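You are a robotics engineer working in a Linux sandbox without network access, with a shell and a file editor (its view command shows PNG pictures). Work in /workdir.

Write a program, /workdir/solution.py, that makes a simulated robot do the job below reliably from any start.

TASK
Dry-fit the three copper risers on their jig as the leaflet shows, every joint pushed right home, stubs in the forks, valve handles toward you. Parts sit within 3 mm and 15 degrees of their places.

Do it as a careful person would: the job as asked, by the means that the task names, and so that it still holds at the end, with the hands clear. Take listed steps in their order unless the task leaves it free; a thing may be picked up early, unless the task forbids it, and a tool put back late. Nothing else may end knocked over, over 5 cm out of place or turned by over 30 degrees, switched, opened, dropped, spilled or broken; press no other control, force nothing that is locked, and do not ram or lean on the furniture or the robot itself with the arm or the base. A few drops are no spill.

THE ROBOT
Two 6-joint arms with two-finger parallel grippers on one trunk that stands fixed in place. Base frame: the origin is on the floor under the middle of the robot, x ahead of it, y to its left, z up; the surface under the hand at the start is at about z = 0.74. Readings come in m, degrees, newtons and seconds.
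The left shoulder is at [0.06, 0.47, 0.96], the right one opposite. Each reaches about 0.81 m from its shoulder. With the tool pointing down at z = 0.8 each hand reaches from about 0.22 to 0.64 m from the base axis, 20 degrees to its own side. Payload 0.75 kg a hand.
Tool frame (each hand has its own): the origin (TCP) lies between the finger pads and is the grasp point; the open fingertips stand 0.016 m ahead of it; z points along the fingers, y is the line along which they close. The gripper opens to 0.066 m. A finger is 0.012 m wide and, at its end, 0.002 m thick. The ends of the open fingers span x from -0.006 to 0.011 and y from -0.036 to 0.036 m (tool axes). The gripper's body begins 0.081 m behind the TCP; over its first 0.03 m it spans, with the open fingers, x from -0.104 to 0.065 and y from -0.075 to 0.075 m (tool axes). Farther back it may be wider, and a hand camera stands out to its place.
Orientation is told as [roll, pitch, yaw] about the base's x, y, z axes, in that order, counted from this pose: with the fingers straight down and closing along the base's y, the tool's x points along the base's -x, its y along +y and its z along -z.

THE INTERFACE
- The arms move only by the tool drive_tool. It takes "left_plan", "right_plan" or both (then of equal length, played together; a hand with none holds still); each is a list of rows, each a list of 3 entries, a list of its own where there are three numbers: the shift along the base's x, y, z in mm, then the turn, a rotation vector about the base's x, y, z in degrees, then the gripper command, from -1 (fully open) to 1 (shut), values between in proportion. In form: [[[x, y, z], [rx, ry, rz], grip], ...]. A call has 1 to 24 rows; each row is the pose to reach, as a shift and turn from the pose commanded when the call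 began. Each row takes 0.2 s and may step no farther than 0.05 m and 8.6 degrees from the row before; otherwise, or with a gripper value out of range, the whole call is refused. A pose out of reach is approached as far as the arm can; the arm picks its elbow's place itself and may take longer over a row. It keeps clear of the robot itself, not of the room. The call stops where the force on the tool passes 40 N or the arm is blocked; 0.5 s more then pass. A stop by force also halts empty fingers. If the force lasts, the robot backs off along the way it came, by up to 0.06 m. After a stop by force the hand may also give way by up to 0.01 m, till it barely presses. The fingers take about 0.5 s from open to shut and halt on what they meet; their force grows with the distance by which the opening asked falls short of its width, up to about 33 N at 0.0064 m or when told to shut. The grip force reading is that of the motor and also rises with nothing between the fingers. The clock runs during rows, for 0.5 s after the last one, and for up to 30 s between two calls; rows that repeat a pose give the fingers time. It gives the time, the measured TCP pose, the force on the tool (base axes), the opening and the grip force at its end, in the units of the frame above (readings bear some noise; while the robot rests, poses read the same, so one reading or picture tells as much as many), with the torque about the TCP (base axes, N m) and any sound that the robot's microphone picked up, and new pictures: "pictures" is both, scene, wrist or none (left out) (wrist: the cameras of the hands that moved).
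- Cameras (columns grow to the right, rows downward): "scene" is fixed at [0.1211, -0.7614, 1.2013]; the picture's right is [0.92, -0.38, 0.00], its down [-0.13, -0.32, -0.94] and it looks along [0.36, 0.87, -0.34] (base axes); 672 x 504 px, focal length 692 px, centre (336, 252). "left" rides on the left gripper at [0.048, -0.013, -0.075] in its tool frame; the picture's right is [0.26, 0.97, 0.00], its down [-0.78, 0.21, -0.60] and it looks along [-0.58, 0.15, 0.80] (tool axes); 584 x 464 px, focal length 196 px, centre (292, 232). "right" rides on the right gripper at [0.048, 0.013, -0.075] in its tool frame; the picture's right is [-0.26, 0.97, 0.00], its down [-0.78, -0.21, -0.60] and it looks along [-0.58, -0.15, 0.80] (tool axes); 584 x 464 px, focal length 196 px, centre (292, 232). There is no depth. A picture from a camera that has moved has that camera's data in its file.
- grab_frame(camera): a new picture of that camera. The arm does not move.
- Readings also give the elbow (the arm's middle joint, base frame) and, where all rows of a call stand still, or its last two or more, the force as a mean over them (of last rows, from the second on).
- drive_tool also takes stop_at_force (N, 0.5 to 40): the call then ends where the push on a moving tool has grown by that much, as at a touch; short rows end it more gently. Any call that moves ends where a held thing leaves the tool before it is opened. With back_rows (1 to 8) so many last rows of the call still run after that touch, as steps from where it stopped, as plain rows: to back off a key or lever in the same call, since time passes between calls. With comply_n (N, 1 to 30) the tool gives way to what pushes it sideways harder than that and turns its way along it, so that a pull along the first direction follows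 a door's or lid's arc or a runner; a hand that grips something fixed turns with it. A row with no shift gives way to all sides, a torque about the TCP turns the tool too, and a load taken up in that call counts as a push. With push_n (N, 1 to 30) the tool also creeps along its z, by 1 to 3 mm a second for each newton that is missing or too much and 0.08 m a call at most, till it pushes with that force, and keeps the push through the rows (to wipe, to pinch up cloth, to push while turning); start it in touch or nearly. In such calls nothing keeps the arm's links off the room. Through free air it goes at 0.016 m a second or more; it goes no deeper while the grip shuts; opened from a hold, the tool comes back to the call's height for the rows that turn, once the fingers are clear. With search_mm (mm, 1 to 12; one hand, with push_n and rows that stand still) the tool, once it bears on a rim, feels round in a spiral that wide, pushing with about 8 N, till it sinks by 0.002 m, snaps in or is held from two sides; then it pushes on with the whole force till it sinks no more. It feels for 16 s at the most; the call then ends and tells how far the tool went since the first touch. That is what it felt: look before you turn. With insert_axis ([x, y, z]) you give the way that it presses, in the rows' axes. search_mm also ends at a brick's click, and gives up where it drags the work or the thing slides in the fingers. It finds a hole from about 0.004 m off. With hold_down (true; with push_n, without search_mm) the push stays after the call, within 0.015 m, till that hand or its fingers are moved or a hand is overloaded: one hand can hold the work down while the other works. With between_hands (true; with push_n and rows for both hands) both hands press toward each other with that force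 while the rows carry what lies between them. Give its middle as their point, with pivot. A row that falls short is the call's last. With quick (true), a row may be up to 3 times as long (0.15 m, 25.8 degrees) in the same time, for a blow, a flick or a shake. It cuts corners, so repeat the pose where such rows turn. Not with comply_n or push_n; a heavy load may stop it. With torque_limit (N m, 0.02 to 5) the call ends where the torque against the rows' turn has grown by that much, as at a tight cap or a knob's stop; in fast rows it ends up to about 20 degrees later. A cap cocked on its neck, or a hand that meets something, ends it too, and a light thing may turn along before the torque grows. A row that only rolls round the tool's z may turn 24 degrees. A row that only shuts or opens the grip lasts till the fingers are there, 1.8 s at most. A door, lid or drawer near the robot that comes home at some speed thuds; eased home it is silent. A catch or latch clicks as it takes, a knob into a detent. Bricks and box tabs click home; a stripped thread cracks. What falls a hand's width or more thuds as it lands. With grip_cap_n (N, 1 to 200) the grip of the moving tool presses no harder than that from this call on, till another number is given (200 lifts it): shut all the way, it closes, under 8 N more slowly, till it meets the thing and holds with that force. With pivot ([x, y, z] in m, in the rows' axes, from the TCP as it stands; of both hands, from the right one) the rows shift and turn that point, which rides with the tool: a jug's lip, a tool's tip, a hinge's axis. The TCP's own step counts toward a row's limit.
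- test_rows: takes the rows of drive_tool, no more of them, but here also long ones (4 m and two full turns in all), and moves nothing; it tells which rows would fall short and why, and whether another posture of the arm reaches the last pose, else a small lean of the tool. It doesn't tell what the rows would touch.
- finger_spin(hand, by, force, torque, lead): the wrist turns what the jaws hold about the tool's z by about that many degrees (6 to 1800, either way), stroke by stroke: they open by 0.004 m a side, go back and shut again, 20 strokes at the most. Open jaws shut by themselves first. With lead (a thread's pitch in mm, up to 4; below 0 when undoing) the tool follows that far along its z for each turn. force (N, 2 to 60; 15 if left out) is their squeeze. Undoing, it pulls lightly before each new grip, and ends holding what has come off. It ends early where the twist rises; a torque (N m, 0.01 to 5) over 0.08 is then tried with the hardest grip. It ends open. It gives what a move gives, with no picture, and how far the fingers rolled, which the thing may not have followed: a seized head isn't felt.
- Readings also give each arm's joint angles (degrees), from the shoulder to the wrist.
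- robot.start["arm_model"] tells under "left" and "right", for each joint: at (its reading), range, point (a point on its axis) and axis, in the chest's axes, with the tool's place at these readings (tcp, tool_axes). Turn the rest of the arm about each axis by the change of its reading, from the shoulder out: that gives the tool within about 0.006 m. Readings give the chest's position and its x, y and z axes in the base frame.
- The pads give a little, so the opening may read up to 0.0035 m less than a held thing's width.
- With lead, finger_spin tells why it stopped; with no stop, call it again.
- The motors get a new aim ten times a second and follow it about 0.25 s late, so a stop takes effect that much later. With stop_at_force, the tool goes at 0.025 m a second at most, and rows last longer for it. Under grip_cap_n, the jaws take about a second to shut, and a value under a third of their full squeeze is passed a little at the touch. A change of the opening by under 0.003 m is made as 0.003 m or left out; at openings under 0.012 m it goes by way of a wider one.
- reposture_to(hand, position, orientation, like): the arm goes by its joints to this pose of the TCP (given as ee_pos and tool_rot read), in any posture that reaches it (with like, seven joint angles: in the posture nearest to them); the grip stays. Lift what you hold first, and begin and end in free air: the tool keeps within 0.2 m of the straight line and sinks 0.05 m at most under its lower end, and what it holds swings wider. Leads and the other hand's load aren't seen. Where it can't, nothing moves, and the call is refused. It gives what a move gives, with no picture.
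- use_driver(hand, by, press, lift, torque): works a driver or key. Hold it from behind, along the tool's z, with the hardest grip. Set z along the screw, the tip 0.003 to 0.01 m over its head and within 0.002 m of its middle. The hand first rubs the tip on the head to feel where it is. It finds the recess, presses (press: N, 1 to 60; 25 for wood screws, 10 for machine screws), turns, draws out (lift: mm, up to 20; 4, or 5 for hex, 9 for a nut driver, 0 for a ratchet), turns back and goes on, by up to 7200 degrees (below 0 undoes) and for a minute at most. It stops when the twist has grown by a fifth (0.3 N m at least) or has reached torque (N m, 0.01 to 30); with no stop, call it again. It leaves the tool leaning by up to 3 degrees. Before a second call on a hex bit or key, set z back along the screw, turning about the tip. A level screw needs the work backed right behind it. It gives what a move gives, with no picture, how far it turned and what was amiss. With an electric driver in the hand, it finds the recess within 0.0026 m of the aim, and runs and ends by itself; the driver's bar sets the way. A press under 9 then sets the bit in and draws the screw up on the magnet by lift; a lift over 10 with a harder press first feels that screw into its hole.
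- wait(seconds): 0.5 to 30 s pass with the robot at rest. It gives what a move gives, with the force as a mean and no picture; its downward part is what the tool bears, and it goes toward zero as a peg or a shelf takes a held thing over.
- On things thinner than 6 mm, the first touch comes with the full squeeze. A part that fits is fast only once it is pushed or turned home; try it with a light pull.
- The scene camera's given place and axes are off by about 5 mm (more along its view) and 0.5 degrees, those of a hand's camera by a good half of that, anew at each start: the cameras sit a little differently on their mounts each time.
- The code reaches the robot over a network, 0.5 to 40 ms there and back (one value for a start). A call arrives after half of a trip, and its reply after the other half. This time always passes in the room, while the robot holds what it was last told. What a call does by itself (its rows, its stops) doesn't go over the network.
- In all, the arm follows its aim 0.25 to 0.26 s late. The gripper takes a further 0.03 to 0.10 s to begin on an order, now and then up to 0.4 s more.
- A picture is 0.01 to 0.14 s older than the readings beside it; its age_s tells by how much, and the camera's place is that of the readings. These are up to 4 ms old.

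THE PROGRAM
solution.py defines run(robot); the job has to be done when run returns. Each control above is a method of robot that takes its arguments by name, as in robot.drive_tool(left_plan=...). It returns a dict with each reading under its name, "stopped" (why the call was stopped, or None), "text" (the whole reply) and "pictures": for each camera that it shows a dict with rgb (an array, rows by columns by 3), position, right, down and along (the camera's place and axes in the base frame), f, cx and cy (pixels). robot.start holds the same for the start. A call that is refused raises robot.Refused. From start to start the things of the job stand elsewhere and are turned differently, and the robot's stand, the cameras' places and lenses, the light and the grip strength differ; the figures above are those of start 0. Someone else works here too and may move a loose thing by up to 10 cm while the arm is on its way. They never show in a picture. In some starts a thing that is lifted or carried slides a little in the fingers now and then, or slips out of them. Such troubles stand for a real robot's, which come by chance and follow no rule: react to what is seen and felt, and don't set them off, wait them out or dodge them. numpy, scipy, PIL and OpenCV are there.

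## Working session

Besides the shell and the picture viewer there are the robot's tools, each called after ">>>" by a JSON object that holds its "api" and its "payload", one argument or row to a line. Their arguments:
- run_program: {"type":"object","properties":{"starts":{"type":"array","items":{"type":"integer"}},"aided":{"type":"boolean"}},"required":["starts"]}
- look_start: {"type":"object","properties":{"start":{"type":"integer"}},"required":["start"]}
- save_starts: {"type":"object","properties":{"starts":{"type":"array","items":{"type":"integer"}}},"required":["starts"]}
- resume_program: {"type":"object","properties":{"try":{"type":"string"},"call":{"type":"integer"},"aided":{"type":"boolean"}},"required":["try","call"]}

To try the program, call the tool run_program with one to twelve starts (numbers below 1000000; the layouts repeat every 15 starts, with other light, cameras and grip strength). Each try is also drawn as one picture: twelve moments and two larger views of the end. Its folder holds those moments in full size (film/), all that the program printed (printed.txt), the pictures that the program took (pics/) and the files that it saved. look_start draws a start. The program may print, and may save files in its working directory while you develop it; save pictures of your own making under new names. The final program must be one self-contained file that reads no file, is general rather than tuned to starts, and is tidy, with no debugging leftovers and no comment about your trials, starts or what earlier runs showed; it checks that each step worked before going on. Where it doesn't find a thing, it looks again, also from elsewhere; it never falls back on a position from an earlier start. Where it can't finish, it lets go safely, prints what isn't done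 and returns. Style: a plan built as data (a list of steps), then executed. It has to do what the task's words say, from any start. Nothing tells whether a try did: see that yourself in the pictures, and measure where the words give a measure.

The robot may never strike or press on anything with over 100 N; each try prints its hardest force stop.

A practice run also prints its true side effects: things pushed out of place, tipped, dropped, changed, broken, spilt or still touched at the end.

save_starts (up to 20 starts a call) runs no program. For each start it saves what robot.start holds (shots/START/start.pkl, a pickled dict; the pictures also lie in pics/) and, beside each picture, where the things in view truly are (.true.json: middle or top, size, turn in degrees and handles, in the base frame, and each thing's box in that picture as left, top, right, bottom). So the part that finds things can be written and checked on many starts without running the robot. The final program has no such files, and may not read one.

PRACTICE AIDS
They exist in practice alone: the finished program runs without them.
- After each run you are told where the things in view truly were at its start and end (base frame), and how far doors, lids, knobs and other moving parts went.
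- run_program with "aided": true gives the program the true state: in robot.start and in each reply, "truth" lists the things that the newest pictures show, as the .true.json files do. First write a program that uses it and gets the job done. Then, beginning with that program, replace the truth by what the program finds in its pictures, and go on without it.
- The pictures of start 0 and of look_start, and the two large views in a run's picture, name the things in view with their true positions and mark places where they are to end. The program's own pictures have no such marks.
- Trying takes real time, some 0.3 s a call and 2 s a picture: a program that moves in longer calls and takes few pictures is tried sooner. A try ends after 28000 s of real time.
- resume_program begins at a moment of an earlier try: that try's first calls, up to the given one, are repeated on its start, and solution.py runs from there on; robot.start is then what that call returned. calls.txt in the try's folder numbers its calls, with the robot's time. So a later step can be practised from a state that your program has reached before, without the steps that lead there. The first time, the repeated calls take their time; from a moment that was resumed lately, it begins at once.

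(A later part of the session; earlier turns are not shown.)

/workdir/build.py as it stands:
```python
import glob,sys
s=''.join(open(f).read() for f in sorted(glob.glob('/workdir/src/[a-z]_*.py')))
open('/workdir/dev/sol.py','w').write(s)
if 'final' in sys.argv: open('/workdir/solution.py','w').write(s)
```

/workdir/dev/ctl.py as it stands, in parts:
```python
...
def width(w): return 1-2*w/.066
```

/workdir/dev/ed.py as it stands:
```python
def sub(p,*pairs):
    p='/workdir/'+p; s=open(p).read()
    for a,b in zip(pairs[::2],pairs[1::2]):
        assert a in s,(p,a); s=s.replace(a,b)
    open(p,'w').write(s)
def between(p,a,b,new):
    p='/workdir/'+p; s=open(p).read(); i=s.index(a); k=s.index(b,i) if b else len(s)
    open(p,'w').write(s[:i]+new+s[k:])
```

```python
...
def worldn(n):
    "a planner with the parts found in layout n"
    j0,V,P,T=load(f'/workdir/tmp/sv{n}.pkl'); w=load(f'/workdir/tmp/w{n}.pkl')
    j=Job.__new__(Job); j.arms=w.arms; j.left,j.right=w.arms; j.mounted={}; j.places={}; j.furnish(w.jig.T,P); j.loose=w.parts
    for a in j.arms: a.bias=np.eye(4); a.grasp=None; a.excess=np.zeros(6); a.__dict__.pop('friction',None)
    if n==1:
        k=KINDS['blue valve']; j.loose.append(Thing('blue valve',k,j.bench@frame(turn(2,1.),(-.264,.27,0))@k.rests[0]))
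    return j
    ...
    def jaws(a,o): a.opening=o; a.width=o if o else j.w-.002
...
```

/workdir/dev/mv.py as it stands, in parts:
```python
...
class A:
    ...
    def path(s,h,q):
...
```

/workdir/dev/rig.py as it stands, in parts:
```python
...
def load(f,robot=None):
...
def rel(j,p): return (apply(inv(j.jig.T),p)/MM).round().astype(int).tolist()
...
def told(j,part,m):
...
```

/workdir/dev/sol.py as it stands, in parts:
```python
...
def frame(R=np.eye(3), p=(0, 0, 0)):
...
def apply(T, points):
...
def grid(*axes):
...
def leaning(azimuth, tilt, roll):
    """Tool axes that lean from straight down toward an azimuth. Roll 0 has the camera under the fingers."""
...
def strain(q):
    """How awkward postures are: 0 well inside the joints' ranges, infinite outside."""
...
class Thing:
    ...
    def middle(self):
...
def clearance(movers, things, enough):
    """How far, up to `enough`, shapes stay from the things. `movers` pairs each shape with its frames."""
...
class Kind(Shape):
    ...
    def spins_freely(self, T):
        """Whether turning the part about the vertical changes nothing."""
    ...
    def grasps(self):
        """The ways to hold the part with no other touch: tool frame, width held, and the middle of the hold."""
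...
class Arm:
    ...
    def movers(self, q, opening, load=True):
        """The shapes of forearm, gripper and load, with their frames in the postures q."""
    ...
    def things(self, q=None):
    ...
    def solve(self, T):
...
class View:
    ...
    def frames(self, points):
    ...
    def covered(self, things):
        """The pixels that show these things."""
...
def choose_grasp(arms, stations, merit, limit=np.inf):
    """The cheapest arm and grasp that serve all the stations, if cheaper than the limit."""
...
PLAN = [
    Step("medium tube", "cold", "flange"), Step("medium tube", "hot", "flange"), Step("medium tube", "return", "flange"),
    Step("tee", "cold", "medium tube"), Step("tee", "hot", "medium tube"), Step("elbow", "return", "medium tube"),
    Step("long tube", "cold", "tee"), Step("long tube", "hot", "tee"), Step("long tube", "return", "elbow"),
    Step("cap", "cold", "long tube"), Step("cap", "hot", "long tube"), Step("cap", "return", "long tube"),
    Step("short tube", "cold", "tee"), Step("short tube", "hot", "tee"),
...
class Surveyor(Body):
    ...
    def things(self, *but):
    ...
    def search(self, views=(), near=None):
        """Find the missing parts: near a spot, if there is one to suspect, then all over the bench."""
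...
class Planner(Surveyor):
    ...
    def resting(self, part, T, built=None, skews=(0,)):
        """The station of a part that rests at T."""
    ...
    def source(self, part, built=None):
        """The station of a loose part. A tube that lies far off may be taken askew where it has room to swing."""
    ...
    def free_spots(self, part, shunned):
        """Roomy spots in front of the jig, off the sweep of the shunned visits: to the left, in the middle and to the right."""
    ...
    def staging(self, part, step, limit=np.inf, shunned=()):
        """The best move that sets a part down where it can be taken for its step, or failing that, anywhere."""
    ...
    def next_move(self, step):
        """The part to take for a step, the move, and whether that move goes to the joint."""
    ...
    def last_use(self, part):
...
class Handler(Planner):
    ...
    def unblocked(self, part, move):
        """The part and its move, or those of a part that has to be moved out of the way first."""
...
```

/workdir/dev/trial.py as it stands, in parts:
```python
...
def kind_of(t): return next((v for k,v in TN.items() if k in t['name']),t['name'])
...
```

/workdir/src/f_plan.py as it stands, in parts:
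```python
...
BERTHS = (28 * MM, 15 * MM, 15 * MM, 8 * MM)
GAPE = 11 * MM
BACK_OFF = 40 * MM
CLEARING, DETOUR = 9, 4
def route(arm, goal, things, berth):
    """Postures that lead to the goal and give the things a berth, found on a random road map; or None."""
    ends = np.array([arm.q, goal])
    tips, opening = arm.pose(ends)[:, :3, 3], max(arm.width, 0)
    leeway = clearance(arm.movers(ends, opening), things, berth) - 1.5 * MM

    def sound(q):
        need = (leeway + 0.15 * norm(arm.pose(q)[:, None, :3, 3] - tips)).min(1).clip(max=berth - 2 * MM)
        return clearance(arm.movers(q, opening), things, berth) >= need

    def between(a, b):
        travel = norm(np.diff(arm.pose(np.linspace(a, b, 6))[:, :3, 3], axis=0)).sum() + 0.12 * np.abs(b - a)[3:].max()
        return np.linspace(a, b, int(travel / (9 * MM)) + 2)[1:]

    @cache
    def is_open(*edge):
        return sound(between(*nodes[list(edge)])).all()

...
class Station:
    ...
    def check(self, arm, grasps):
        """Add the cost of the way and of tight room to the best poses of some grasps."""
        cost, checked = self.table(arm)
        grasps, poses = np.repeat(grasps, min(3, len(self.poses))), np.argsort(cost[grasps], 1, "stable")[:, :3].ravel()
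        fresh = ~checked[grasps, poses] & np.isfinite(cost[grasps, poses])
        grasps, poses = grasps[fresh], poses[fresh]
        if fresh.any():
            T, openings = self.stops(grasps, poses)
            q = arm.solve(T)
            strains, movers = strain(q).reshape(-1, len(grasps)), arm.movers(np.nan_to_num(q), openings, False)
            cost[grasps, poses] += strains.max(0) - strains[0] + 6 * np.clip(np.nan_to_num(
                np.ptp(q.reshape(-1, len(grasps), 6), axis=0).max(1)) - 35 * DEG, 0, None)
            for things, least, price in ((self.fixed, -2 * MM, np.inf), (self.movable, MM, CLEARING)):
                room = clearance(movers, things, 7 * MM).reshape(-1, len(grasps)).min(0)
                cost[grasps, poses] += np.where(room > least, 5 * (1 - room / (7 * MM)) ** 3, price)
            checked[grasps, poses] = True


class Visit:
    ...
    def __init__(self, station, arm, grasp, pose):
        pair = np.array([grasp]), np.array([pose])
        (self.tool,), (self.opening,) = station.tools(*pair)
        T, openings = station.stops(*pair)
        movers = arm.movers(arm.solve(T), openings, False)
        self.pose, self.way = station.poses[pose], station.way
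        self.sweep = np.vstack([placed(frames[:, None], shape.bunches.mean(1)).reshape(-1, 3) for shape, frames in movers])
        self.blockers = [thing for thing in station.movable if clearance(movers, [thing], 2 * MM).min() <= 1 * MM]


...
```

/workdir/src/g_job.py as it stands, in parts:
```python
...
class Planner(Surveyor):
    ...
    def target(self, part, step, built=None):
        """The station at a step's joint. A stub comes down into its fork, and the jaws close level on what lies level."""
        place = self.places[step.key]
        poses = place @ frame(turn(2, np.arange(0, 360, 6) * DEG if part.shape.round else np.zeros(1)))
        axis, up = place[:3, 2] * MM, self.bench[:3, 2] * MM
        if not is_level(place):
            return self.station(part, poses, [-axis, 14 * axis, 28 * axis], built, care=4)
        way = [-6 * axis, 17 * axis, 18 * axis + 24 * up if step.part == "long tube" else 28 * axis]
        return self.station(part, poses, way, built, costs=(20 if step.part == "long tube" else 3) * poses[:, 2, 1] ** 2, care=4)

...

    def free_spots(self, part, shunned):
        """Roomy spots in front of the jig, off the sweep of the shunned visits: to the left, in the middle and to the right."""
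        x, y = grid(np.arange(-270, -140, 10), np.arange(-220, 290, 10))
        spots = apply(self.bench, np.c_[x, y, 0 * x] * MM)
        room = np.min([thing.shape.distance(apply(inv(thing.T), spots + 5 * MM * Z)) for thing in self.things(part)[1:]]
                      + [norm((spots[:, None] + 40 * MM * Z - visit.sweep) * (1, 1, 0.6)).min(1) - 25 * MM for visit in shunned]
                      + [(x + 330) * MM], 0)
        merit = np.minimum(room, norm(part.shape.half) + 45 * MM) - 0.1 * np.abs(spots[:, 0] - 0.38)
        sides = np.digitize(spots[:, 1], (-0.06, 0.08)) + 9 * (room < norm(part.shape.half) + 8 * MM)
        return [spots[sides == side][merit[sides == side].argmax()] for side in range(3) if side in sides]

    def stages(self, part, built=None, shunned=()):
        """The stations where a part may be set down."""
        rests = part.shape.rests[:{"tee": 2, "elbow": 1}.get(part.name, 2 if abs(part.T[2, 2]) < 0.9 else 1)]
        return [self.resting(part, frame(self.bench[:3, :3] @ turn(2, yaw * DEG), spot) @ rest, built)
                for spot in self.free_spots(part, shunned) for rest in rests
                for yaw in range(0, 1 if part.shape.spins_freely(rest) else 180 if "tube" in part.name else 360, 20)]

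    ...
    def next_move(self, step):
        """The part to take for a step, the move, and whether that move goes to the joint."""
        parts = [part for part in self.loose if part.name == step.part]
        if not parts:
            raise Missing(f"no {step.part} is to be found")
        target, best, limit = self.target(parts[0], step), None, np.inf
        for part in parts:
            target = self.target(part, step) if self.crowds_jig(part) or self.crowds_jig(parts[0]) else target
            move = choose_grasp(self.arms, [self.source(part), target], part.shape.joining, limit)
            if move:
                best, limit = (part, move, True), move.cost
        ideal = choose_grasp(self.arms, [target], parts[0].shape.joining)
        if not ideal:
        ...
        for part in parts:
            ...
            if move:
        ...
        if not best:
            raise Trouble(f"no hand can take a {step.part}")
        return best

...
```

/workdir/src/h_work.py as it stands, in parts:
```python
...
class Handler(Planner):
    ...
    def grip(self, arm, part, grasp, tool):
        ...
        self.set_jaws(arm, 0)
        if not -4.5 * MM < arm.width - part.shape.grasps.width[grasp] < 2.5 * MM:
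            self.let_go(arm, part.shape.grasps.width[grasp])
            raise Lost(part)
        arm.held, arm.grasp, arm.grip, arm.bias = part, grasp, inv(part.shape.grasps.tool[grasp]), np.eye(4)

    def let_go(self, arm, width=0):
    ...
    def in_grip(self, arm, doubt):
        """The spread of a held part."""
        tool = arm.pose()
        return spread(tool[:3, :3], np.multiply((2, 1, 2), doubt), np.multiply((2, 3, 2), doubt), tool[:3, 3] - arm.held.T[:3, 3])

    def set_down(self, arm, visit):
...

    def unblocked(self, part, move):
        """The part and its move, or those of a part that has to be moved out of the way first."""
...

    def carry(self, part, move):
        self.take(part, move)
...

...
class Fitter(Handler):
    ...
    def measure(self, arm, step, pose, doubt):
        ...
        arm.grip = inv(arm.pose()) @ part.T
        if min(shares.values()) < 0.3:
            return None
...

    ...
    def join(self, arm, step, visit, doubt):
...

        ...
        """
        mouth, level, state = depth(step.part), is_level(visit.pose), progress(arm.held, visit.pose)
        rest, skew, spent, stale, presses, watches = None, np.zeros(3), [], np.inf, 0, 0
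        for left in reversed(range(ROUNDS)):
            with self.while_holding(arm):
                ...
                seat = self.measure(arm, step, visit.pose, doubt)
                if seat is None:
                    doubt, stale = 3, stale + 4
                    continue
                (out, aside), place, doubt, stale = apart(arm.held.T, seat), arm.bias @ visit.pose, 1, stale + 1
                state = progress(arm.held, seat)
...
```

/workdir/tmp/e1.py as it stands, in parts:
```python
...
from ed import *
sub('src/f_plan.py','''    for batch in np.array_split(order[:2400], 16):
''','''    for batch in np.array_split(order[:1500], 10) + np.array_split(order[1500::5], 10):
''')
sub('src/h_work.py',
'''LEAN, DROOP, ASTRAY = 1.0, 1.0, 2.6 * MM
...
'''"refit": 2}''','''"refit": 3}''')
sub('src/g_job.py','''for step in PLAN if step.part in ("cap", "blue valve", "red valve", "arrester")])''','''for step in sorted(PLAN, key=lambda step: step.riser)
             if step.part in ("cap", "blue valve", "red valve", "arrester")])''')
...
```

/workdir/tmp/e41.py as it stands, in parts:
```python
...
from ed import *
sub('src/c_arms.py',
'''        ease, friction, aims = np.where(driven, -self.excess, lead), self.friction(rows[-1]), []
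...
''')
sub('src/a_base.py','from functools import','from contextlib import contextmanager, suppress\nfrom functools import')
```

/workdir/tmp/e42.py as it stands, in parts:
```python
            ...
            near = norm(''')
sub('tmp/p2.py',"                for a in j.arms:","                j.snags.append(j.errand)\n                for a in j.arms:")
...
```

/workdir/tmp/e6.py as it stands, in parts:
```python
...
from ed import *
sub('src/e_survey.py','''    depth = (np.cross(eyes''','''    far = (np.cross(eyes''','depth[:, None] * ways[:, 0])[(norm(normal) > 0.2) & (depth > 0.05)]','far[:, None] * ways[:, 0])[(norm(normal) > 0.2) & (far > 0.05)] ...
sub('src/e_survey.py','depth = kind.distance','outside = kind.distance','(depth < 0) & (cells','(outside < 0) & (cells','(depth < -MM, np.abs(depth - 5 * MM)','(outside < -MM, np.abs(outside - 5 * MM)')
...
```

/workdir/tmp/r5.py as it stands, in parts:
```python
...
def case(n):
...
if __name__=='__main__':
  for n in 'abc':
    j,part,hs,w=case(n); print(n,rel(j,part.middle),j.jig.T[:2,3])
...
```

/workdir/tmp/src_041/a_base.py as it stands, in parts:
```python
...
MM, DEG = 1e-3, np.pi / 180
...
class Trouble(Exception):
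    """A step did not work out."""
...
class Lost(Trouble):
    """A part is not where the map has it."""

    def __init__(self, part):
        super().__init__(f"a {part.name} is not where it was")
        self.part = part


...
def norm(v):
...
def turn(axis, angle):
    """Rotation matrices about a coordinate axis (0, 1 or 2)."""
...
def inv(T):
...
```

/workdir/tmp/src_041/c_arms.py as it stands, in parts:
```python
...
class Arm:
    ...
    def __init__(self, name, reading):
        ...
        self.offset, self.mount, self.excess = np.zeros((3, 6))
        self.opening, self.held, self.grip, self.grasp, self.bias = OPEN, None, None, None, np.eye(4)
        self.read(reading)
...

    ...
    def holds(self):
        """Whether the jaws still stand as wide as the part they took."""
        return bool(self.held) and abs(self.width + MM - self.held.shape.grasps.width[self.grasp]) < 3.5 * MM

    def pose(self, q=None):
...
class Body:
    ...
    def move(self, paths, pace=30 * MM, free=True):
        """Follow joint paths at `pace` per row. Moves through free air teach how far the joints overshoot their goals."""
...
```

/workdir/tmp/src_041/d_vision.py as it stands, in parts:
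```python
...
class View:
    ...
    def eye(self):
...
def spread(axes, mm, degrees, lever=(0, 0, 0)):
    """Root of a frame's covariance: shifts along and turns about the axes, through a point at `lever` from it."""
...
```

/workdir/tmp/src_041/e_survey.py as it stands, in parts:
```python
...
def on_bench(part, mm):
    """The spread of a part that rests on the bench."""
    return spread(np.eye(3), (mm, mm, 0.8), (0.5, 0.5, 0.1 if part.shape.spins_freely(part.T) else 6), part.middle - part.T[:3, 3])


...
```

```bash
cd /workdir && cat > tmp/shares.py <<'E'
import re,glob,sys,numpy as np,collections
D=collections.defaultdict(list)
for f in sorted(glob.glob('/workdir/runs/04[0-9]_*/exp.txt')):
    cur=None
    for l in open(f):
        m=re.search(r'\] take (\w+ ?\w*)@',l)
        if m: cur=m.group(1)
        m=re.search(r'meas (.*?) (\d\.\d\d) (\d\.\d\d) bias.*?\] (\w{3,4})\s?\[',l)
        if m:
            base=re.search(r' (\w{3,4}) ?\[[-\d. ]+\|',l).group(1)
            D[cur,base].append((float(m.group(2)),float(m.group(3)),f.split('/')[-2],int(l[1:].split()[0])))
for k,v in sorted(D.items()):
    a=np.array([x[:2] for x in v]); print(k,len(v),'base',np.percentile(a[:,0],(0,2,10,50)).round(2),'part',np.percentile(a[:,1],(0,2,10,50)).round(2))
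    print('      low:',[(x[2][2:3]+x[2][9:],x[3],x[0]) for x in v if x[0]<.42][:24])
E
python3 tmp/shares.py
```

```text
('arrester', 'blue') 26 base [0.52 0.56 0.64 0.67] part [0.45 0.46 0.48 0.57]
      low: []
('arrester', 'long') 17 base [0.17 0.19 0.24 0.28] part [0.23 0.24 0.28 0.33]
      low: [('08', 956, 0.23), ('08', 958, 0.24), ('08', 961, 0.25), ('08', 963, 0.24), ('08', 967, 0.33), ('08', 969, 0.24), ('08', 973, 0.39), ('08', 978, 0.28), ('08', 980, 0.31), ('08', 985, 0.24), ('08', 990, 0.28), ('08', 992, 0.32), ('08', 998, 0.17)]
('arrester', 'red') 22 base [0.46 0.46 0.59 0.66] part [0.51 0.51 0.53 0.6 ]
      low: []
('blue valve', 'shor') 24 base [0.34 0.42 0.53 0.68] part [0.56 0.57 0.58 0.66]
      low: [('05', 739, 0.34)]
('cap', 'long') 392 base [0.22 0.27 0.39 0.63] part [0.   0.21 0.41 0.54]
      low: [('03', 484, 0.39), ('08', 604, 0.41), ('08', 607, 0.36), ('08', 674, 0.39), ('110', 257, 0.41), ('110', 270, 0.39), ('113', 238, 0.37), ('113', 289, 0.22), ('113', 291, 0.22), ('113', 294, 0.28), ('113', 296, 0.3), ('113', 298, 0.28), ('113', 300, 0.29), ('113', 302, 0.3), ('113', 304, 0.28), ('113', 306, 0.29), ('113', 308, 0.29), ('113', 310, 0.29), ('113', 312, 0.29), ('113', 314, 0.31), ('113', 321, 0.4), ('113', 375, 0.39), ('113', 427, 0.38), ('113', 545, 0.38)]
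('cap', 'medi') 2 base [0.62 0.62 0.63 0.66] part [0.45 0.45 0.45 0.46]
      low: []
('elbow', 'medi') 74 base [0.41 0.45 0.55 0.63] part [0.47 0.49 0.55 0.66]
      low: [('215', 285, 0.41)]
('long tube', 'elbo') 109 base [0.35 0.39 0.44 0.61] part [0.51 0.58 0.64 0.73]
      low: [('010', 455, 0.39), ('08', 477, 0.39), ('110', 175, 0.35), ('15', 207, 0.41), ('215', 460, 0.41), ('226', 427, 0.4)]
('long tube', 'medi') 7 base [0.14 0.14 0.14 0.23] part [0.27 0.27 0.29 0.37]
      low: [('013', 459, 0.41), ('013', 469, 0.22), ('013', 472, 0.14), ('013', 474, 0.14), ('013', 477, 0.23), ('013', 479, 0.23)]
('long tube', 'tee') 130 base [0.34 0.38 0.46 0.6 ] part [0.43 0.52 0.59 0.7 ]
      low: [('010', 321, 0.34), ('010', 326, 0.37), ('013', 338, 0.41), ('013', 343, 0.38), ('013', 353, 0.4), ('013', 358, 0.38), ('215', 364, 0.41)]
('medium tube', 'flan') 171 base [0.51 0.53 0.56 0.61] part [0.37 0.5  0.58 0.69]
      low: []
('red valve', 'shor') 21 base [0.32 0.34 0.56 0.64] part [0.64 0.65 0.67 0.71]
      low: [('05', 788, 0.32), ('08', 829, 0.38)]
('short tube', 'tee') 61 base [0.47 0.48 0.53 0.61] part [0.5  0.54 0.57 0.68]
      low: []
('tee', 'medi') 97 base [0.47 0.48 0.57 0.68] part [0.53 0.54 0.59 0.67]
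      low: []
```

```bash
cd /workdir && cat > tmp/u1.py <<'E'
import sys; sys.path.insert(0,'/workdir/dev')
from rig import *
j=load('/workdir/runs/042_start24/cp0287.pkl')
print([(p.name,rel(j,p.middle)) for p in j.loose])
step=PLAN[4]
w,m,d=j.next_move(step); print(told(j,w,m),d)
b=[t for v in m.visits for t in v.blockers]; print([(t.name,rel(j,t.middle)) for t in b],[len(v.blockers) for v in m.visits])
for t in b:
    print('spots',[rel(j,s) for s in j.free_spots(t,m.visits)])
    s=choose_grasp(j.arms,[j.source(t)],t.shape.carrying); print('source',s and told(j,t,s))
    c=j.staging(t,j.last_use(t),shunned=list(m.visits)); print(c and told(j,t,c))
p,m2=j.unblocked(w,m); print(told(j,p,m2))
E
OMP_NUM_THREADS=1 python3 tmp/u1.py; grep -E "sight" runs/042_start24/exp.txt | cut -c1-200 | head -30; ls runs/042_start24 | head -20
```

```text
[('long tube', [45, -221, -10]), ('cap', [-215, -54, -10]), ('cap', [-234, 215, -10]), ('cap', [-279, 234, -10]), ('long tube', [-153, -186, -9]), ('tee', [-237, 158, -9]), ('elbow', [-132, 24, -10]), ('short tube', [-210, -112, 3]), ('blue valve', [-206, 83, 8]), ('arrester', [-228, 280, 22]), ('arrester', [-177, 229, 24]), ('long tube', [-32, -196, -5]), ('red valve', [-175, -211, 6]), ('short tube', [-260, 11, 5])]
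tee@[-237, 158] L c16.0 hold[0, 0, 6] d12 az-86/t50/r1 > az49/t40/r179 STAGE[-260, 150, 7] BLOCK arrester BLOCK arrester False
[('arrester', [-228, 280, 22]), ('arrester', [-177, 229, 24])] [2, 0]
spots [[-260, -180, -18]]
source arrester@[-228, 280] L c0.1 hold[0, 0, 42] d2 az-90/t30/r-179 STAGE[-228, 280, 22]
None
spots [[-260, -180, -18]]
source arrester@[-177, 229] L c0.1 hold[0, 0, 42] d2 az19/t31/r180 STAGE[-177, 229, 24]
arrester@[-177, 229] R c9.0 hold[0, 0, 66] d12 az69/t60/r-1 > az89/t60/r-0 STAGE[-260, -180, 22]
tee@[-237, 158] L c16.0 hold[0, 0, 6] d12 az-86/t50/r1 > az49/t40/r179 STAGE[-260, 150, 7] BLOCK arrester BLOCK arrester
[71 172s]   sight False 0.62 [-1.1  0.6 -0.3] [ 0.  0. -0.] [ 535.8 -111.5  762.9] shor(537,-106,762 t0 y-9)
[84 219s]   sight True 0.50 [ 0.8 -0.5 -0.2] [-0. -0. -0.] [539.6  32.  781.6] arre(539,38,780 t0 y40)
[97 266s]   sight True 0.63 [ 1.1 -0.4 -0.6] [ 0. -0.  0.] [ 537.2 -111.5  762.6] shor(537,-106,762 t0 y-9)
[110 299s]   sight True 0.56 [ 1.4  2.1 -0.5] [-0. -0. -0.] [509.9 118.9 776.9] medi(508,122,778 t0 y90)
[147 386s]   sight False 0.33 [ 3.2 -0.   1.7] [-1. -0.  0.] [608.2 116.5 779.5] medi(604,122,778 t0 y90)
[159 429s]   sight True 0.61 [4.6 1.6 1.5] [-0.  0. -0.] [609.6 116.9 780.1] medi(604,122,778 t0 y90)
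[192 489s]   sight True 0.62 [2.7 0.9 0.3] [-0.  0. -0.] [560.  163.7 777.9] medi(556,168,778 t0 y90)
[207 514s]   sight True 0.42 [-2.6  1.7  1.2] [ 0. -0.  0.] [441.8 -43.  773.5] medi(444,-37,772 t0 y-10)
[243 578s]   sight True 0.68 [0.2 2.2 0.3] [ 0. -0.  0.] [ 382.3 -232.7  748.8] tee(386,-230,749 t90 y149)
[257 619s]   sight True 0.67 [-1.1  1.   0.5] [-0. -0.  0.] [444.8 -42.7 765.3] tee(446,-40,765 t0 y10)
[292 708s]   sight True 0.48 [ 1.3 -4.8  0.8] [-0.  0. -1.] [410.1  98.9 749.3] tee(409,108,749 t90 y-176)
[309 740s]   sight True 0.60 [ 1.2 -2.   0.2] [-0. -0.  5.] [386.1  93.4 764.4] tee(384,100,765 t180 y56)
[345 815s]   sight True 0.75 [-0.1  1.1 -0.3] [-0. -0.  0.] [512.6 -30.1 748.5] elbo(513,-26,749 t90 y132)
[359 843s]   sight True 0.72 [ 0.2 -1.   0. ] [ 0.  0. -2.] [ 382.6 -235.2  748.2] elbo(386,-231,749 t90 y-46)
[392 911s]   sight True 0.80 [-0.1  1.6  0.3] [-0.  0.  0.] [ 490.2 -239.3  749.4] long(493,-235,748 t90 y-5)
[470 1117s]   sight True 0.38 [-2.7  0.5  0.4] [ 0. -0.  1.] [ 609.7 -252.2  754.7] long(613,-246,754 t90 y178)
[485 1152s]   sight True 0.60 [ 0.3 -2.7  2. ] [ 0. -0. -0.] [387.9  93.5 748.7] long(387,99,748 t90 y149)
[520 1221s]   sight True 0.74 [ 0.8  0.7 -0.2] [ 1. -0.  0.] [ 688.3 -277.2  749.1] long(690,-271,748 t90 y-11)
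[570 1328s]   sight True 0.67 [ 2.6  1.1 -0.1] [ 0. -0.  0.] [ 431.7 -107.4  747.5] cap(431,-104,747 t0 y-177)
[615 1463s]   sight True 0.51 [2.4 1.1 0.9] [ 0. -0.  0.] [414.8 161.2 747.7] cap(411,164,747 t0 y102)
[651 1592s]   sight True 0.70 [2.8 2.8 0.8] [ 0. -0.  0.] [371.1 182.5 747.8] cap(368,183,747 t0 y-126)
[695 1717s]   sight True 0.77 [-0.7  1.8  0.8] [ 0.  1. -0.] [384.1 -41.6 762.8] shor(384,-41,762 t0 y-9)
[733 1791s]   sight True 0.73 [ 2.7 -1.5  1.3] [0. 0. 0.] [ 436.2 -168.1  763.9] shor(436,-161,762 t0 y-41)
[808 1945s]   sight True 0.64 [0.6 0.8 0.7] [ 0. -0.  1.] [439.9  29.1 765.9] 
[837 2014s]   sight False 0.33 [-0.3  3.8 -0.2] [ 1.  0. -2.] [ 467.8 -262.2  764.9] red (471,-256,764 t9 y176)
[918 2260s]   sight True 0.47 [-0.8 -0.1 -0.1] [-0.  0.  0.] [ 467.7 -260.9  764.8] red (471,-256,764 t9 y176)
[934 2291s]   sight True 0.39 [0.5 0.3 1.2] [-0. -2. -3.] [406.4 -53.4 765.2] red (407,-49,764 t9 y-151)
[956 2332s]   sight True 0.55 [-0.6 -1.5  0.9] [ 0.  0. -2.] [406.3 -58.8 765.9] red (407,-53,765 t0 y-147)
[977 2393s]   sight True 0.49 [ 0.9 -1.1  0.7] [ 1. -1. -1.] [402.6 -56.9 764.8] red (404,-53,764 t9 y-142)
[998 2448s]   sight True 0.50 [ 1.5 -4.   0.2] [1. 0. 0.] [406.5 -64.5 765.1] red (406,-57,765 t0 y-137)
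0071_s.jpg
0084_s.jpg
0097_s.jpg
0110_s.jpg
0119_m.jpg
0125_m.jpg
0130_m.jpg
0137_m.jpg
0142_g.jpg
0147_s.jpg
0159_s.jpg
0170_m.jpg
0173_m.jpg
0177_m.jpg
0182_m.jpg
0187_g.jpg
0192_s.jpg
0207_s.jpg
0217_m.jpg
0221_m.jpg
```

```bash
cd /workdir/tmp && sed -i "s/for n in 'abc':/for n in (sys.argv[1] if len(sys.argv)>1 else 'abc'):/" r5.py && OMP_NUM_THREADS=1 python3 r5.py a; OMP_NUM_THREADS=1 python3 r6.py; ls ../pics ../shots | head -40
```

```text
a [56, -34, 6] [0.6 0. ]
   left level no reach
   left roll15 no reach
   left roll30 no reach
   left push no reach
   right level 237 0 [(51, 58, 0, 46, -4.4), (51, 58, 0, 43, -4.4), (48, 52, 180, 46, -4.5)] [ 33.  68.  45.  58.  18. -67.]
         [('jig', -4), ('flange', 6)]
   right roll15 462 0 [(39, 49, 195, 46, -3.3), (51, 61, -15, 43, -4.3), (51, 61, -15, 46, -4.3)] [  37.   69.   38.    4.   24. -171.]
   right roll30 457 0 [(24, 55, 210, 43, -3.9), (24, 55, 210, 46, -3.9), (51, 58, -30, 43, -3.9)] [ 41.  69.  42. -44.  20. -98.]
   right push no reach
48 52 180 [ 34.  69.  40.  30.  23. 144.] {(0, 0): (-1.5, [-47, -72, 77], [-25, -42, -100], 8), (0, 2): (0.1, [-56, -118, 0], [-110, -17, -85], 0), (0, 3): (-1.9, [-48, -79, 69], [-34, -37, -100], 14)}
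50 54 0 [ 33.  69.  41.  39.  21. -47.] {(0, 0): (-1.6, [-48, -71, 77], [20, 47, -100], 11), (0, 1): (1.3, [-45, -95, 55], [47, 28, -100], 0), (0, 3): (-1.9, [-48, -85, 66], [35, 37, -101], 19)}
52 56 0 [ 33.  69.  43.  50.  21. -59.] {(0, 0): (-1.8, [-48, -79, 69], [25, 44, -100], 13), (0, 3): (-2.0, [-48, -91, 63], [35, 37, -104], 18)}
50 56 0 [ 33.  68.  44.  48.  19. -56.] {(0, 0): (-1.9, [-48, -68, 65], [25, 48, -92], 13), (0, 1): (1.5, [-45, -95, 47], [50, 28, -97], 0), (0, 3): (-1.8, [-48, -81, 67], [28, 40, -101], 20)}
46 52 180 [ 35.  69.  41.  26.  21. 149.] {(0, 0): (-1.3, [-47, -70, 77], [-25, -39, -100], 4), (0, 2): (-0.3, [-46, -94, 31], [-71, -22, -85], 4), (0, 3): (-1.9, [-48, -70, 76], [-26, -40, -100], 26)}
50 54 180 [ 33.  69.  41.  39.  21. 133.] {(0, 0): (-2.0, [-48, -73, 71], [-25, -45, -97], 11), (0, 2): (-2.6, [-55, -117, -3], [-107, -22, -85], 8), (0, 3): (-2.0, [-48, -81, 72], [-28, -40, -103], 15)}
50 58 0 [ 33.  68.  46.  58.  17. -66.] {(0, 0): (-1.8, [-48, -75, 70], [20, 44, -100], 16), (0, 1): (1.3, [-45, -95, 38], [53, 28, -94], 0), (0, 3): (-2.0, [-48, -81, 66], [25, 40, -101], 22)}
54 58 0 [ 32.  69.  43.  59.  22. -69.] {(0, 0): (-1.9, [-48, -74, 61], [25, 51, -92], 20), (0, 3): (-1.3, [-47, -93, 58], [35, 40, -102], 19)}
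[  0.33   0.14 104.96]
../pics:

../shots:
0
1
10
11
12
13
14
2
3
4
5
6
7
8
9
```

```bash
cd /workdir/tmp && cat > u2.py <<'E'
from r5 import *
j,part,hs,w=case('a')
print([(p.name,rel(j,p.middle)) for p in j.loose])
for skews in ([0],[0,-15,15],[0,-30,30],[0,-45,45],[0,-60,60]):
    st=j.resting(part,part.T,None,skews)
    m=choose_grasp(j.arms,[st],part.shape.carrying); print(skews,m and told(j,part,m), m and (m.arm.solve(m.visits[0].tool)/DEG).round())
arm=j.right
az,ti,ro,h=grid(np.arange(20,110,2),np.arange(30,85,2),(0,180),(38,42))
for past in (8,12):
  R=leaning(az*DEG,ti*DEG,ro*DEG); P=apply(part.T,np.c_[0*h-29,0*h,h]*MM)
  T=frame(R,P-R[:,:,2]*past*MM); q=arm.solve(T); idx=np.nonzero(np.isfinite(strain(q)))[0]
  c=clearance(arm.movers(q[idx],.03,False),[t for t in j.things(part) if t not in j.loose],.02)
  for i in np.argsort(-c)[:8]: print(past,az[idx[i]],ti[idx[i]],ro[idx[i]],h[idx[i]],round(c[i]/MM,1),(q[idx[i]]/DEG).round())
E
OMP_NUM_THREADS=1 python3 u2.py
```

```text
[('cap', [-281, 131, -11]), ('long tube', [66, -170, -10]), ('cap', [-110, -85, -11]), ('long tube', [-188, -110, -10]), ('elbow', [-132, -1, -10]), ('long tube', [-137, -186, -10]), ('tee', [-238, -206, -10]), ('cap', [-179, 14, -11]), ('medium tube', [-41, 172, 20]), ('medium tube', [-137, 173, 19]), ('tee', [-223, 171, -10]), ('blue valve', [-182, 92, 8]), ('medium tube', [-89, 219, 19]), ('arrester', [-187, 290, 23]), ('red valve', [56, -34, 6]), ('short tube', [-56, 273, 5]), ('short tube', [-161, 352, 4]), ('arrester', [-82, 132, 22])]Traceback (most recent call last):
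  File "/workdir/tmp/u2.py", line 5, in <module>
    st=j.resting(part,part.T,None,skews)
  File "/workdir/dev/sol.py", line 1522, in resting
    return self.station(part, poses, [8 * MM * Z] if roofed else [15 * MM * Z, 45 * MM * Z], built,
           ~~~~~~~~~~~~^^^^^^^^^^^^^^^^^^^^^^^^^^^^^^^^^^^^^^^^^^^^^^^^^^^^^^^^^^^^^^^^^^^^^^^^^^^^
                        skews=skews, costs=7 * np.abs(skews) + 3 * roofed)
                        ^^^^^^^^^^^^^^^^^^^^^^^^^^^^^^^^^^^^^^^^^^^^^^^^^^
  File "/workdir/dev/sol.py", line 1507, in station
    return Station(part.shape, poses, way, self.bench, fixed, movable, self.snags, **options)
                                                                       ^^^^^^^^^^
AttributeError: 'Job' object has no attribute 'snags'. Did you mean: 'stages'?
```

>>> {"api": "look_start", "payload": {
  "start": 4
}}

```text
clock: 0.0
left_ee_pos: [0.4072, 0.2152, 0.9976]
left_tool_rot: [0.7, 1.0, -0.1]
left_wrist_force: [1.1, 0.0, 0.7]
left_torque: [0.01, -0.02, -0.01]
left_width: 0.0659
left_grasp_force: 0.0
left_joint angles: [36.3, 15.5, 0.0, 81.4, 0.0, 84.5, 36.1]
left_elbow: [0.1709, 0.389, 1.233]
right_ee_pos: [0.3295, -0.1258, 1.0231]
right_tool_rot: [-0.9, 0.6, 0.4]
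right_wrist_force: [0.3, 0.1, -0.2]
right_torque: [-0.01, 0.02, -0.01]
right_width: 0.0659
right_grasp_force: 0.1
right_joint angles: [52.0, 16.2, 0.0, 75.4, 0.0, 89.5, 51.6]
right_elbow: [0.147, -0.359, 1.2309]
chest position: [-0.0, -0.0, 0.9601]
chest axes: [[1.0, 0.0004, 0.0], [-0.0004, 1.0, 0.0], [0.0, 0.0, 1.0]]
pictures: runs/043_start4/pics/000_scene.png, runs/043_start4/pics/000_right.png, runs/043_start4/pics/000_left.png
```

View /workdir/runs/043_start4/pics/000_scene.png

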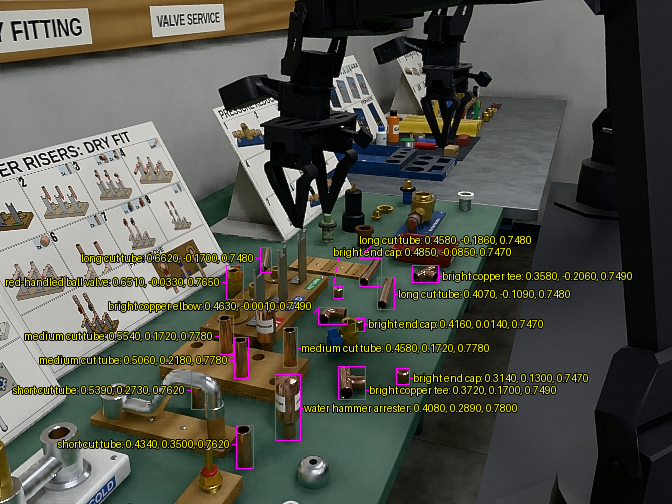

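```bash
cd /workdir && python3 - <<'E'
import sys; sys.path.insert(0,'dev')
from ed import *
sub('dev/ghost.py',"j.loose=w.parts","j.loose=w.parts; j.snags=[]; j.confirmed=[]; j.errand=None")
E
cd tmp; OMP_NUM_THREADS=1 python3 u2.py
```

```text
[('cap', [-281, 131, -11]), ('long tube', [66, -170, -10]), ('cap', [-110, -85, -11]), ('long tube', [-188, -110, -10]), ('elbow', [-132, -1, -10]), ('long tube', [-137, -186, -10]), ('tee', [-238, -206, -10]), ('cap', [-179, 14, -11]), ('medium tube', [-41, 172, 20]), ('medium tube', [-137, 173, 19]), ('tee', [-223, 171, -10]), ('blue valve', [-182, 92, 8]), ('medium tube', [-89, 219, 19]), ('arrester', [-187, 290, 23]), ('red valve', [56, -34, 6]), ('short tube', [-56, 273, 5]), ('short tube', [-161, 352, 4]), ('arrester', [-82, 132, 22])]
[0] None None
[0, -15, 15] None None
[0, -30, 30] None None
[0, -45, 45] None None
[0, -60, 60] None None
8 48 60 0 42 -2.2 [ 31.  67.  51.  78.  15. -86.]
8 42 50 0 38 -2.3 [ 33.  68.  43.  20.  20. -24.]
8 42 50 0 42 -2.3 [ 33.  67.  43.  20.  21. -24.]
8 50 60 0 42 -3.1 [ 30.  67.  50.  76.  17. -86.]
8 44 50 0 38 -3.1 [ 33.  68.  42.  24.  22. -30.]
8 48 58 0 42 -3.2 [ 31.  67.  50.  65.  16. -74.]
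8 48 58 0 38 -3.2 [ 31.  67.  49.  66.  16. -75.]
8 44 50 0 42 -3.2 [ 33.  68.  43.  24.  22. -30.]
12 44 46 0 42 -1.1 [ 33.  69.  38.  17.  29. -23.]
12 46 46 0 42 -1.9 [ 32.  69.  37.  20.  30. -27.]
12 48 54 0 42 -2.2 [ 31.  66.  48.  47.  19. -55.]
12 48 52 0 42 -2.7 [ 31.  67.  46.  39.  21. -47.]
12 48 52 0 38 -2.7 [ 31.  67.  45.  39.  21. -48.]
12 44 46 0 38 -2.8 [ 33.  69.  38.  17.  29. -23.]
12 42 46 0 42 -2.9 [ 33.  68.  39.  14.  28. -18.]
12 42 46 0 38 -2.9 [ 33.  69.  39.  14.  28. -18.]
```

```bash
cd /workdir && cp -r src tmp/src_042 && python3 - <<'E'
import sys; sys.path.insert(0,'dev')
from ed import *
# 1 route
sub('src/f_plan.py','''    leeway = clearance(arm.movers(ends, opening), things, berth) - 1.5 * MM

    def sound(q):
        need = (leeway + 0.15 * norm(arm.pose(q)[:, None, :3, 3] - tips)).min(1).clip(max=berth - 2 * MM)
        return clearance(arm.movers(q, opening), things, berth) >= need
''','''    at_ends = arm.movers(ends, opening)
    touched = [thing for thing in things if clearance(at_ends, [thing], MM).min() < 0]
    groups = [[thing for thing in things if thing not in touched]] + [[thing] for thing in touched]
    leeways = [clearance(at_ends, group, berth) - 1.5 * MM for group in groups]

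    def sound(q):
        """Near the ends the berth narrows to what it is there."""
        movers, gain = arm.movers(q, opening), 0.15 * norm(arm.pose(q)[:, None, :3, 3] - tips)
        return np.all([clearance(movers, group, berth) >= (leeway + gain).min(1).clip(max=berth - 2 * MM)
                       for group, leeway in zip(groups, leeways)], axis=0)
''',
'GAPE = 11 * MM\n','GAPE, ROOM = 11 * MM, 2.5 * MM\n',
'(self.movable, MM, CLEARING)','(self.movable, ROOM, CLEARING)',
'if clearance(movers, [thing], 2 * MM).min() <= 1 * MM]','if clearance(movers, [thing], 2 * ROOM).min() <= ROOM]')
# 2 base share
sub('src/h_work.py','if min(shares.values()) < 0.3:','if shares[base] < 0.35 or shares[part] < 0.3:',
'''        rest, skew, spent, stale, presses, watches = None, np.zeros(3), [], np.inf, 0, 0
''','''        rest, skew, spent, stale, presses, watches, blind = None, np.zeros(3), [], np.inf, 0, 0, 0
''',
'''                if seat is None:
                    doubt, stale = 3, stale + 4
                    continue
''','''                blind = blind + 1 if seat is None else max(blind - 0.5, 0)
                if blind > 7:
                    break
                if seat is None:
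                    doubt, stale = 3, stale + 4
                    continue
''',
# 3 cap turn doubt
'''        """The spread of a held part."""
        tool = arm.pose()
        return spread(tool[:3, :3], np.multiply((2, 1, 2), doubt), np.multiply((2, 3, 2), doubt), tool[:3, 3] - arm.held.T[:3, 3])
''','''        """The spread of a held part. A cap is too short to show its tilt, and too light to turn in the jaws."""
        tool, degrees = arm.pose(), 0.5 if arm.held.name == "cap" else np.multiply((2, 3, 2), doubt)
        return spread(tool[:3, :3], np.multiply((2, 1, 2), doubt), degrees, tool[:3, 3] - arm.held.T[:3, 3])
''',
# 5 widths
'grasps.width[grasp] < 2.5 * MM','grasps.width[grasp] < 4.5 * MM',
'''        arm.held, arm.grasp, arm.grip, arm.bias = part, grasp, inv(part.shape.grasps.tool[grasp]), np.eye(4)
''','''        arm.held, arm.grasp, arm.grip = part, grasp, inv(part.shape.grasps.tool[grasp])
        arm.gauge, arm.bias = arm.width, np.eye(4)
''')
between('src/h_work.py','    def unblocked(','    def carry(','''    def unblocked(self, part, move, chosen=(), visits=()):
        """The part and its move, or those of a part that has to be moved out of the way first."""
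        chosen, visits = [*chosen, part], [*visits, *move.visits]
        for thing in (thing for visit in move.visits for thing in visit.blockers if thing not in chosen):
            if clearing := self.staging(thing, self.last_use(thing), shunned=visits):
                return self.unblocked(thing, clearing, chosen, visits)
        return part, move

''')
sub('src/c_arms.py','self.opening, self.held, self.grip, self.grasp, self.bias = OPEN, None, None, None, np.eye(4)',
'self.opening, self.gauge, self.held, self.grip, self.grasp, self.bias = OPEN, OPEN, None, None, None, np.eye(4)',
'''        """Whether the jaws still stand as wide as the part they took."""
        return bool(self.held) and abs(self.width + MM - self.held.shape.grasps.width[self.grasp]) < 3.5 * MM
''','''        """Whether the jaws are still kept apart by the part they took."""
        return bool(self.held) and self.width > 0.5 * self.gauge
''')
# 4 level cost
sub('src/g_job.py','costs=(20 if step.part == "long tube" else 3) * poses[:, 2, 1] ** 2','costs=20 * np.abs(poses[:, 2, 1]) ** (2 if step.part == "long tube" else 3)',
# 6 free spots
'def free_spots(self, part, shunned):','def free_spots(self, part, radius, shunned):',
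'9 * (room < norm(part.shape.half) + 8 * MM)','9 * (room < radius + 15 * MM)',
'''        return [self.resting(part, frame(self.bench[:3, :3] @ turn(2, yaw * DEG), spot) @ rest, built)
                for spot in self.free_spots(part, shunned) for rest in rests
''','''        radius = max(norm(apply(rest, part.shape.skin)[:, :2]).max() for rest in rests)
        return [self.resting(part, frame(self.bench[:3, :3] @ turn(2, yaw * DEG), spot) @ rest, built)
                for spot in self.free_spots(part, radius, shunned) for rest in rests
''',
'''            raise Trouble(f"no hand can take a {step.part}")''','''            raise Lost(parts[0], "lies where no hand can take it")''')
sub('src/a_base.py','''    """A part is not where the map has it."""

    def __init__(self, part):
        super().__init__(f"a {part.name} is not where it was")
''','''    """A part cannot be taken where the map has it."""

    def __init__(self, part, why="is not where it was"):
        super().__init__(f"a {part.name} {why}")
''')
# 5 valve tilt
sub('src/e_survey.py','''    """The spread of a part that rests on the bench."""
    return spread(np.eye(3), (mm, mm, 0.8), (0.5, 0.5, 0.1 if part.shape.spins_freely(part.T) else 6), part.middle - part.T[:3, 3])
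''','''    """The spread of a part that rests on the bench. A standing valve may have tipped onto its handle."""
    if "valve" in part.name and part.T[2, 2] > 0.9:
        return spread(part.T[:3, :3], (mm, mm, 0.8), (1, 6, 6), part.T[:3, :3] @ (11 * MM * X))
    return spread(np.eye(3), (mm, mm, 0.8), (0.5, 0.5, 0.1 if part.shape.spins_freely(part.T) else 6), part.middle - part.T[:3, 3])
''')
E
grep -n "lever" src/d_vision.py
```

```text
104:def spread(axes, mm, degrees, lever=(0, 0, 0)):
105:    """Root of a frame's covariance: shifts along and turns about the axes, through a point at `lever` from it."""
107:    root[:3, 3:] = np.cross(lever, root[3:, 3:].T).T
```

```bash
cd /workdir && python3 - <<'E'
import sys; sys.path.insert(0,'dev')
from ed import *
sub('src/e_survey.py','part.T[:3, :3] @ (11 * MM * X)','-11 * MM * part.T[:3, 0]')
E
python3 build.py; cat > tmp/u3.py <<'E'
import sys; sys.path.insert(0,'/workdir/dev')
from trial import *
for run in sys.argv[1:]:
    rows=[]
    for f in sorted(glob.glob(f'/workdir/runs/{run}/fits/*.pkl')):
        V,things,loose,a,k,seen=load(f)
        for v in V:
            v.rgb=cv2.imdecode(v.rgb,1); t=v.tones; mat=(t[...,1]<-.15)&(t[...,2]>-.25)
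            for p in things:
                if isinstance(p.shape,Kind) and p.middle[2]<.79 and p not in loose and v.frames(p.middle):
                    m=v.covered([p])>0; s=mat[m].sum()/(m.sum()+15)
                    T=[x for x in seen if kind_of(x)==p.name]; d=min([norm(np.array(x['centre'])-p.middle) for x in T],default=-.001)/MM
                    rows.append((s,d,p.name,int(f.split('/')[-1][:4]),m.sum()))
    print(run,len(rows),'present: pct',np.percentile([r[0] for r in rows if 0<r[1]<12],(50,90,99,100)).round(2))
    print('   flagged',[(r[3],r[2][:6],round(r[0],2).item(),round(r[1]),r[4].item()) for r in rows if r[0]>.7][:14])
    print('   moved',[(r[3],r[2][:6],round(r[0],2).item(),round(r[1]),r[4].item()) for r in rows if r[1]>25][:14],flush=True)
E
(OMP_NUM_THREADS=1 python3 tmp/u3.py 042_start15 042_start16 042_start21 > tmp/o1.txt &  OMP_NUM_THREADS=1 python3 tmp/u3.py 042_start22 042_start24 040_start8 040_start2 > tmp/o2.txt; wait); cat tmp/o1.txt tmp/o2.txt
```

```text
042_start15 1019 present: pct [0.01 0.09 0.19 0.91]
   flagged [(665, 'cap', 0.91, 7, 147)]
   moved [(88, 'arrest', 0.02, 167, 16554), (97, 'arrest', 0.18, 167, 902), (101, 'arrest', 0.16, 167, 926), (105, 'arrest', 0.18, 167, 923), (110, 'arrest', 0.17, 167, 920), (115, 'arrest', 0.16, 167, 911), (130, 'arrest', 0.18, 167, 2757), (133, 'arrest', 0.12, 167, 2800), (137, 'arrest', 0.15, 167, 2807), (143, 'arrest', 0.22, 167, 2805), (148, 'arrest', 0.21, 167, 2835), (154, 'arrest', 0.25, 167, 2819), (159, 'arrest', 0.21, 167, 2823), (180, 'arrest', 0.5, 167, 779)]
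042_start16 639 present: pct [0.02 0.2  0.88 0.91]
   flagged [(262, 'cap', 0.71, 2, 707), (331, 'short ', 0.88, 5, 473), (469, 'cap', 0.91, 5, 150), (473, 'cap', 0.91, 5, 151), (476, 'cap', 0.91, 5, 150), (484, 'cap', 0.91, 5, 146), (492, 'cap', 0.91, 5, 146), (505, 'red va', 0.75, 4, 2849), (508, 'cap', 0.71, 3, 414), (508, 'red va', 0.78, 4, 3193), (511, 'cap', 0.79, 3, 411), (511, 'red va', 0.76, 4, 3035), (519, 'cap', 0.76, 3, 452), (519, 'red va', 0.71, 4, 2520)]
   moved [(71, 'arrest', 0.0, 423, 2996), (97, 'arrest', 0.02, 423, 1210), (97, 'arrest', 0.21, 423, 2955), (101, 'arrest', 0.0, 423, 1317), (101, 'arrest', 0.2, 423, 2957), (105, 'arrest', 0.0, 423, 1389), (105, 'arrest', 0.19, 423, 2968), (110, 'arrest', 0.0, 423, 1379), (110, 'arrest', 0.19, 423, 2957), (115, 'arrest', 0.02, 423, 1057), (115, 'arrest', 0.19, 423, 2982), (131, 'arrest', 0.0, 423, 733), (134, 'arrest', 0.0, 423, 752), (138, 'arrest', 0.0, 423, 758)]
042_start21 738 present: pct [0.02 0.13 0.25 0.95]
   flagged [(124, 'cap', 0.99, 50, 1554), (124, 'cap', 0.99, 50, 1066), (127, 'cap', 0.99, 50, 2172), (127, 'cap', 0.99, 50, 1069), (131, 'cap', 0.99, 50, 2198), (131, 'cap', 0.99, 50, 1065), (136, 'cap', 0.99, 50, 2254), (136, 'cap', 0.99, 50, 1058), (141, 'cap', 0.99, 50, 1173), (141, 'cap', 0.99, 50, 1060), (146, 'cap', 0.99, 50, 1894), (161, 'cap', 0.92, 50, 263), (161, 'short ', 0.95, 4, 268), (190, 'cap', 0.94, 50, 255)]
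   moved [(69, 'arrest', 0.03, 82, 5178), (84, 'arrest', 0.02, 82, 1818), (115, 'arrest', 0.01, 82, 2325), (115, 'cap', 0.0, 73, 235), (124, 'cap', 0.99, 50, 1554), (124, 'cap', 0.99, 50, 1066), (124, 'arrest', 0.03, 82, 2599), (124, 'cap', 0.01, 30, 1047), (127, 'cap', 0.99, 50, 2172), (127, 'cap', 0.99, 50, 1069), (127, 'arrest', 0.03, 82, 2592), (127, 'cap', 0.0, 30, 1062), (131, 'cap', 0.99, 50, 2198), (131, 'cap', 0.99, 50, 1065)]
042_start22 907 present: pct [0.02 0.14 0.5  0.59]
   flagged [(798, 'cap', 0.74, 169, 342), (806, 'cap', 0.77, 169, 466), (809, 'cap', 0.76, 169, 451), (812, 'cap', 0.78, 169, 463), (815, 'cap', 0.76, 169, 451), (824, 'cap', 0.74, 169, 416), (830, 'cap', 0.71, 169, 287)]
   moved [(69, 'arrest', 0.0, 98, 6242), (85, 'arrest', 0.02, 98, 2973), (114, 'arrest', 0.0, 215, 2271), (187, 'arrest', 0.03, 215, 2924), (240, 'arrest', 0.0, 215, 8882), (272, 'arrest', 0.0, 215, 3012), (300, 'arrest', 0.0, 215, 9594), (312, 'arrest', 0.0, 215, 4137), (315, 'arrest', 0.0, 215, 4359), (318, 'arrest', 0.0, 215, 4046), (323, 'arrest', 0.0, 215, 3658), (331, 'arrest', 0.0, 215, 2761), (344, 'arrest', 0.0, 215, 1775), (351, 'arrest', 0.0, 215, 2383)]
042_start24 846 present: pct [0.02 0.19 0.47 0.76]
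   flagged [(665, 'short ', 0.76, 2, 800)]
   moved [(110, 'arrest', 0.01, 77, 2473), (119, 'arrest', 0.22, 77, 1826), (125, 'arrest', 0.3, 77, 2018), (130, 'arrest', 0.13, 77, 2416), (137, 'arrest', 0.02, 77, 2431), (142, 'arrest', 0.03, 77, 1830), (170, 'arrest', 0.06, 77, 1755), (173, 'arrest', 0.04, 77, 1723), (177, 'arrest', 0.05, 77, 1749), (182, 'arrest', 0.06, 77, 1751), (187, 'arrest', 0.06, 77, 1791), (192, 'arrest', 0.01, 77, 22370), (217, 'arrest', 0.0, 77, 1225), (221, 'arrest', 0.0, 77, 1139)]
040_start8 808 present: pct [0.   0.08 0.26 0.79]
   flagged [(73, 'cap', 0.79, 4, 174), (499, 'arrest', 0.78, 191, 575)]
   moved [(73, 'arrest', 0.13, 186, 13224), (109, 'arrest', 0.0, 186, 4867), (115, 'arrest', 0.0, 186, 5064), (119, 'arrest', 0.0, 186, 4546), (124, 'arrest', 0.0, 186, 4594), (129, 'arrest', 0.0, 186, 3742), (144, 'arrest', 0.0, 186, 1898), (148, 'arrest', 0.0, 186, 1826), (151, 'arrest', 0.0, 186, 1788), (156, 'arrest', 0.0, 186, 1773), (161, 'arrest', 0.0, 186, 1314), (312, 'arrest', 0.02, 191, 1005), (315, 'arrest', 0.04, 191, 1005), (320, 'arrest', 0.04, 191, 932)]
040_start2 477 present: pct [0.02 0.12 0.29 0.74]
   flagged [(116, 'arrest', 0.74, 8, 1293), (243, 'red va', 0.88, 88, 2247), (267, 'red va', 0.89, 88, 1756), (433, 'cap', 0.7, 6, 553)]
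   moved [(92, 'arrest', 0.0, 93, 1414), (96, 'arrest', 0.0, 93, 1425), (100, 'arrest', 0.0, 93, 1415), (105, 'arrest', 0.0, 93, 1451), (110, 'arrest', 0.0, 93, 14422), (110, 'arrest', 0.0, 93, 1428), (116, 'arrest', 0.46, 93, 1023), (126, 'arrest', 0.01, 93, 4957), (126, 'arrest', 0.0, 93, 4449), (130, 'arrest', 0.0, 93, 5129), (130, 'arrest', 0.0, 93, 4436), (134, 'arrest', 0.0, 93, 5599), (134, 'arrest', 0.0, 93, 4425), (139, 'arrest', 0.0, 93, 5671)]
```

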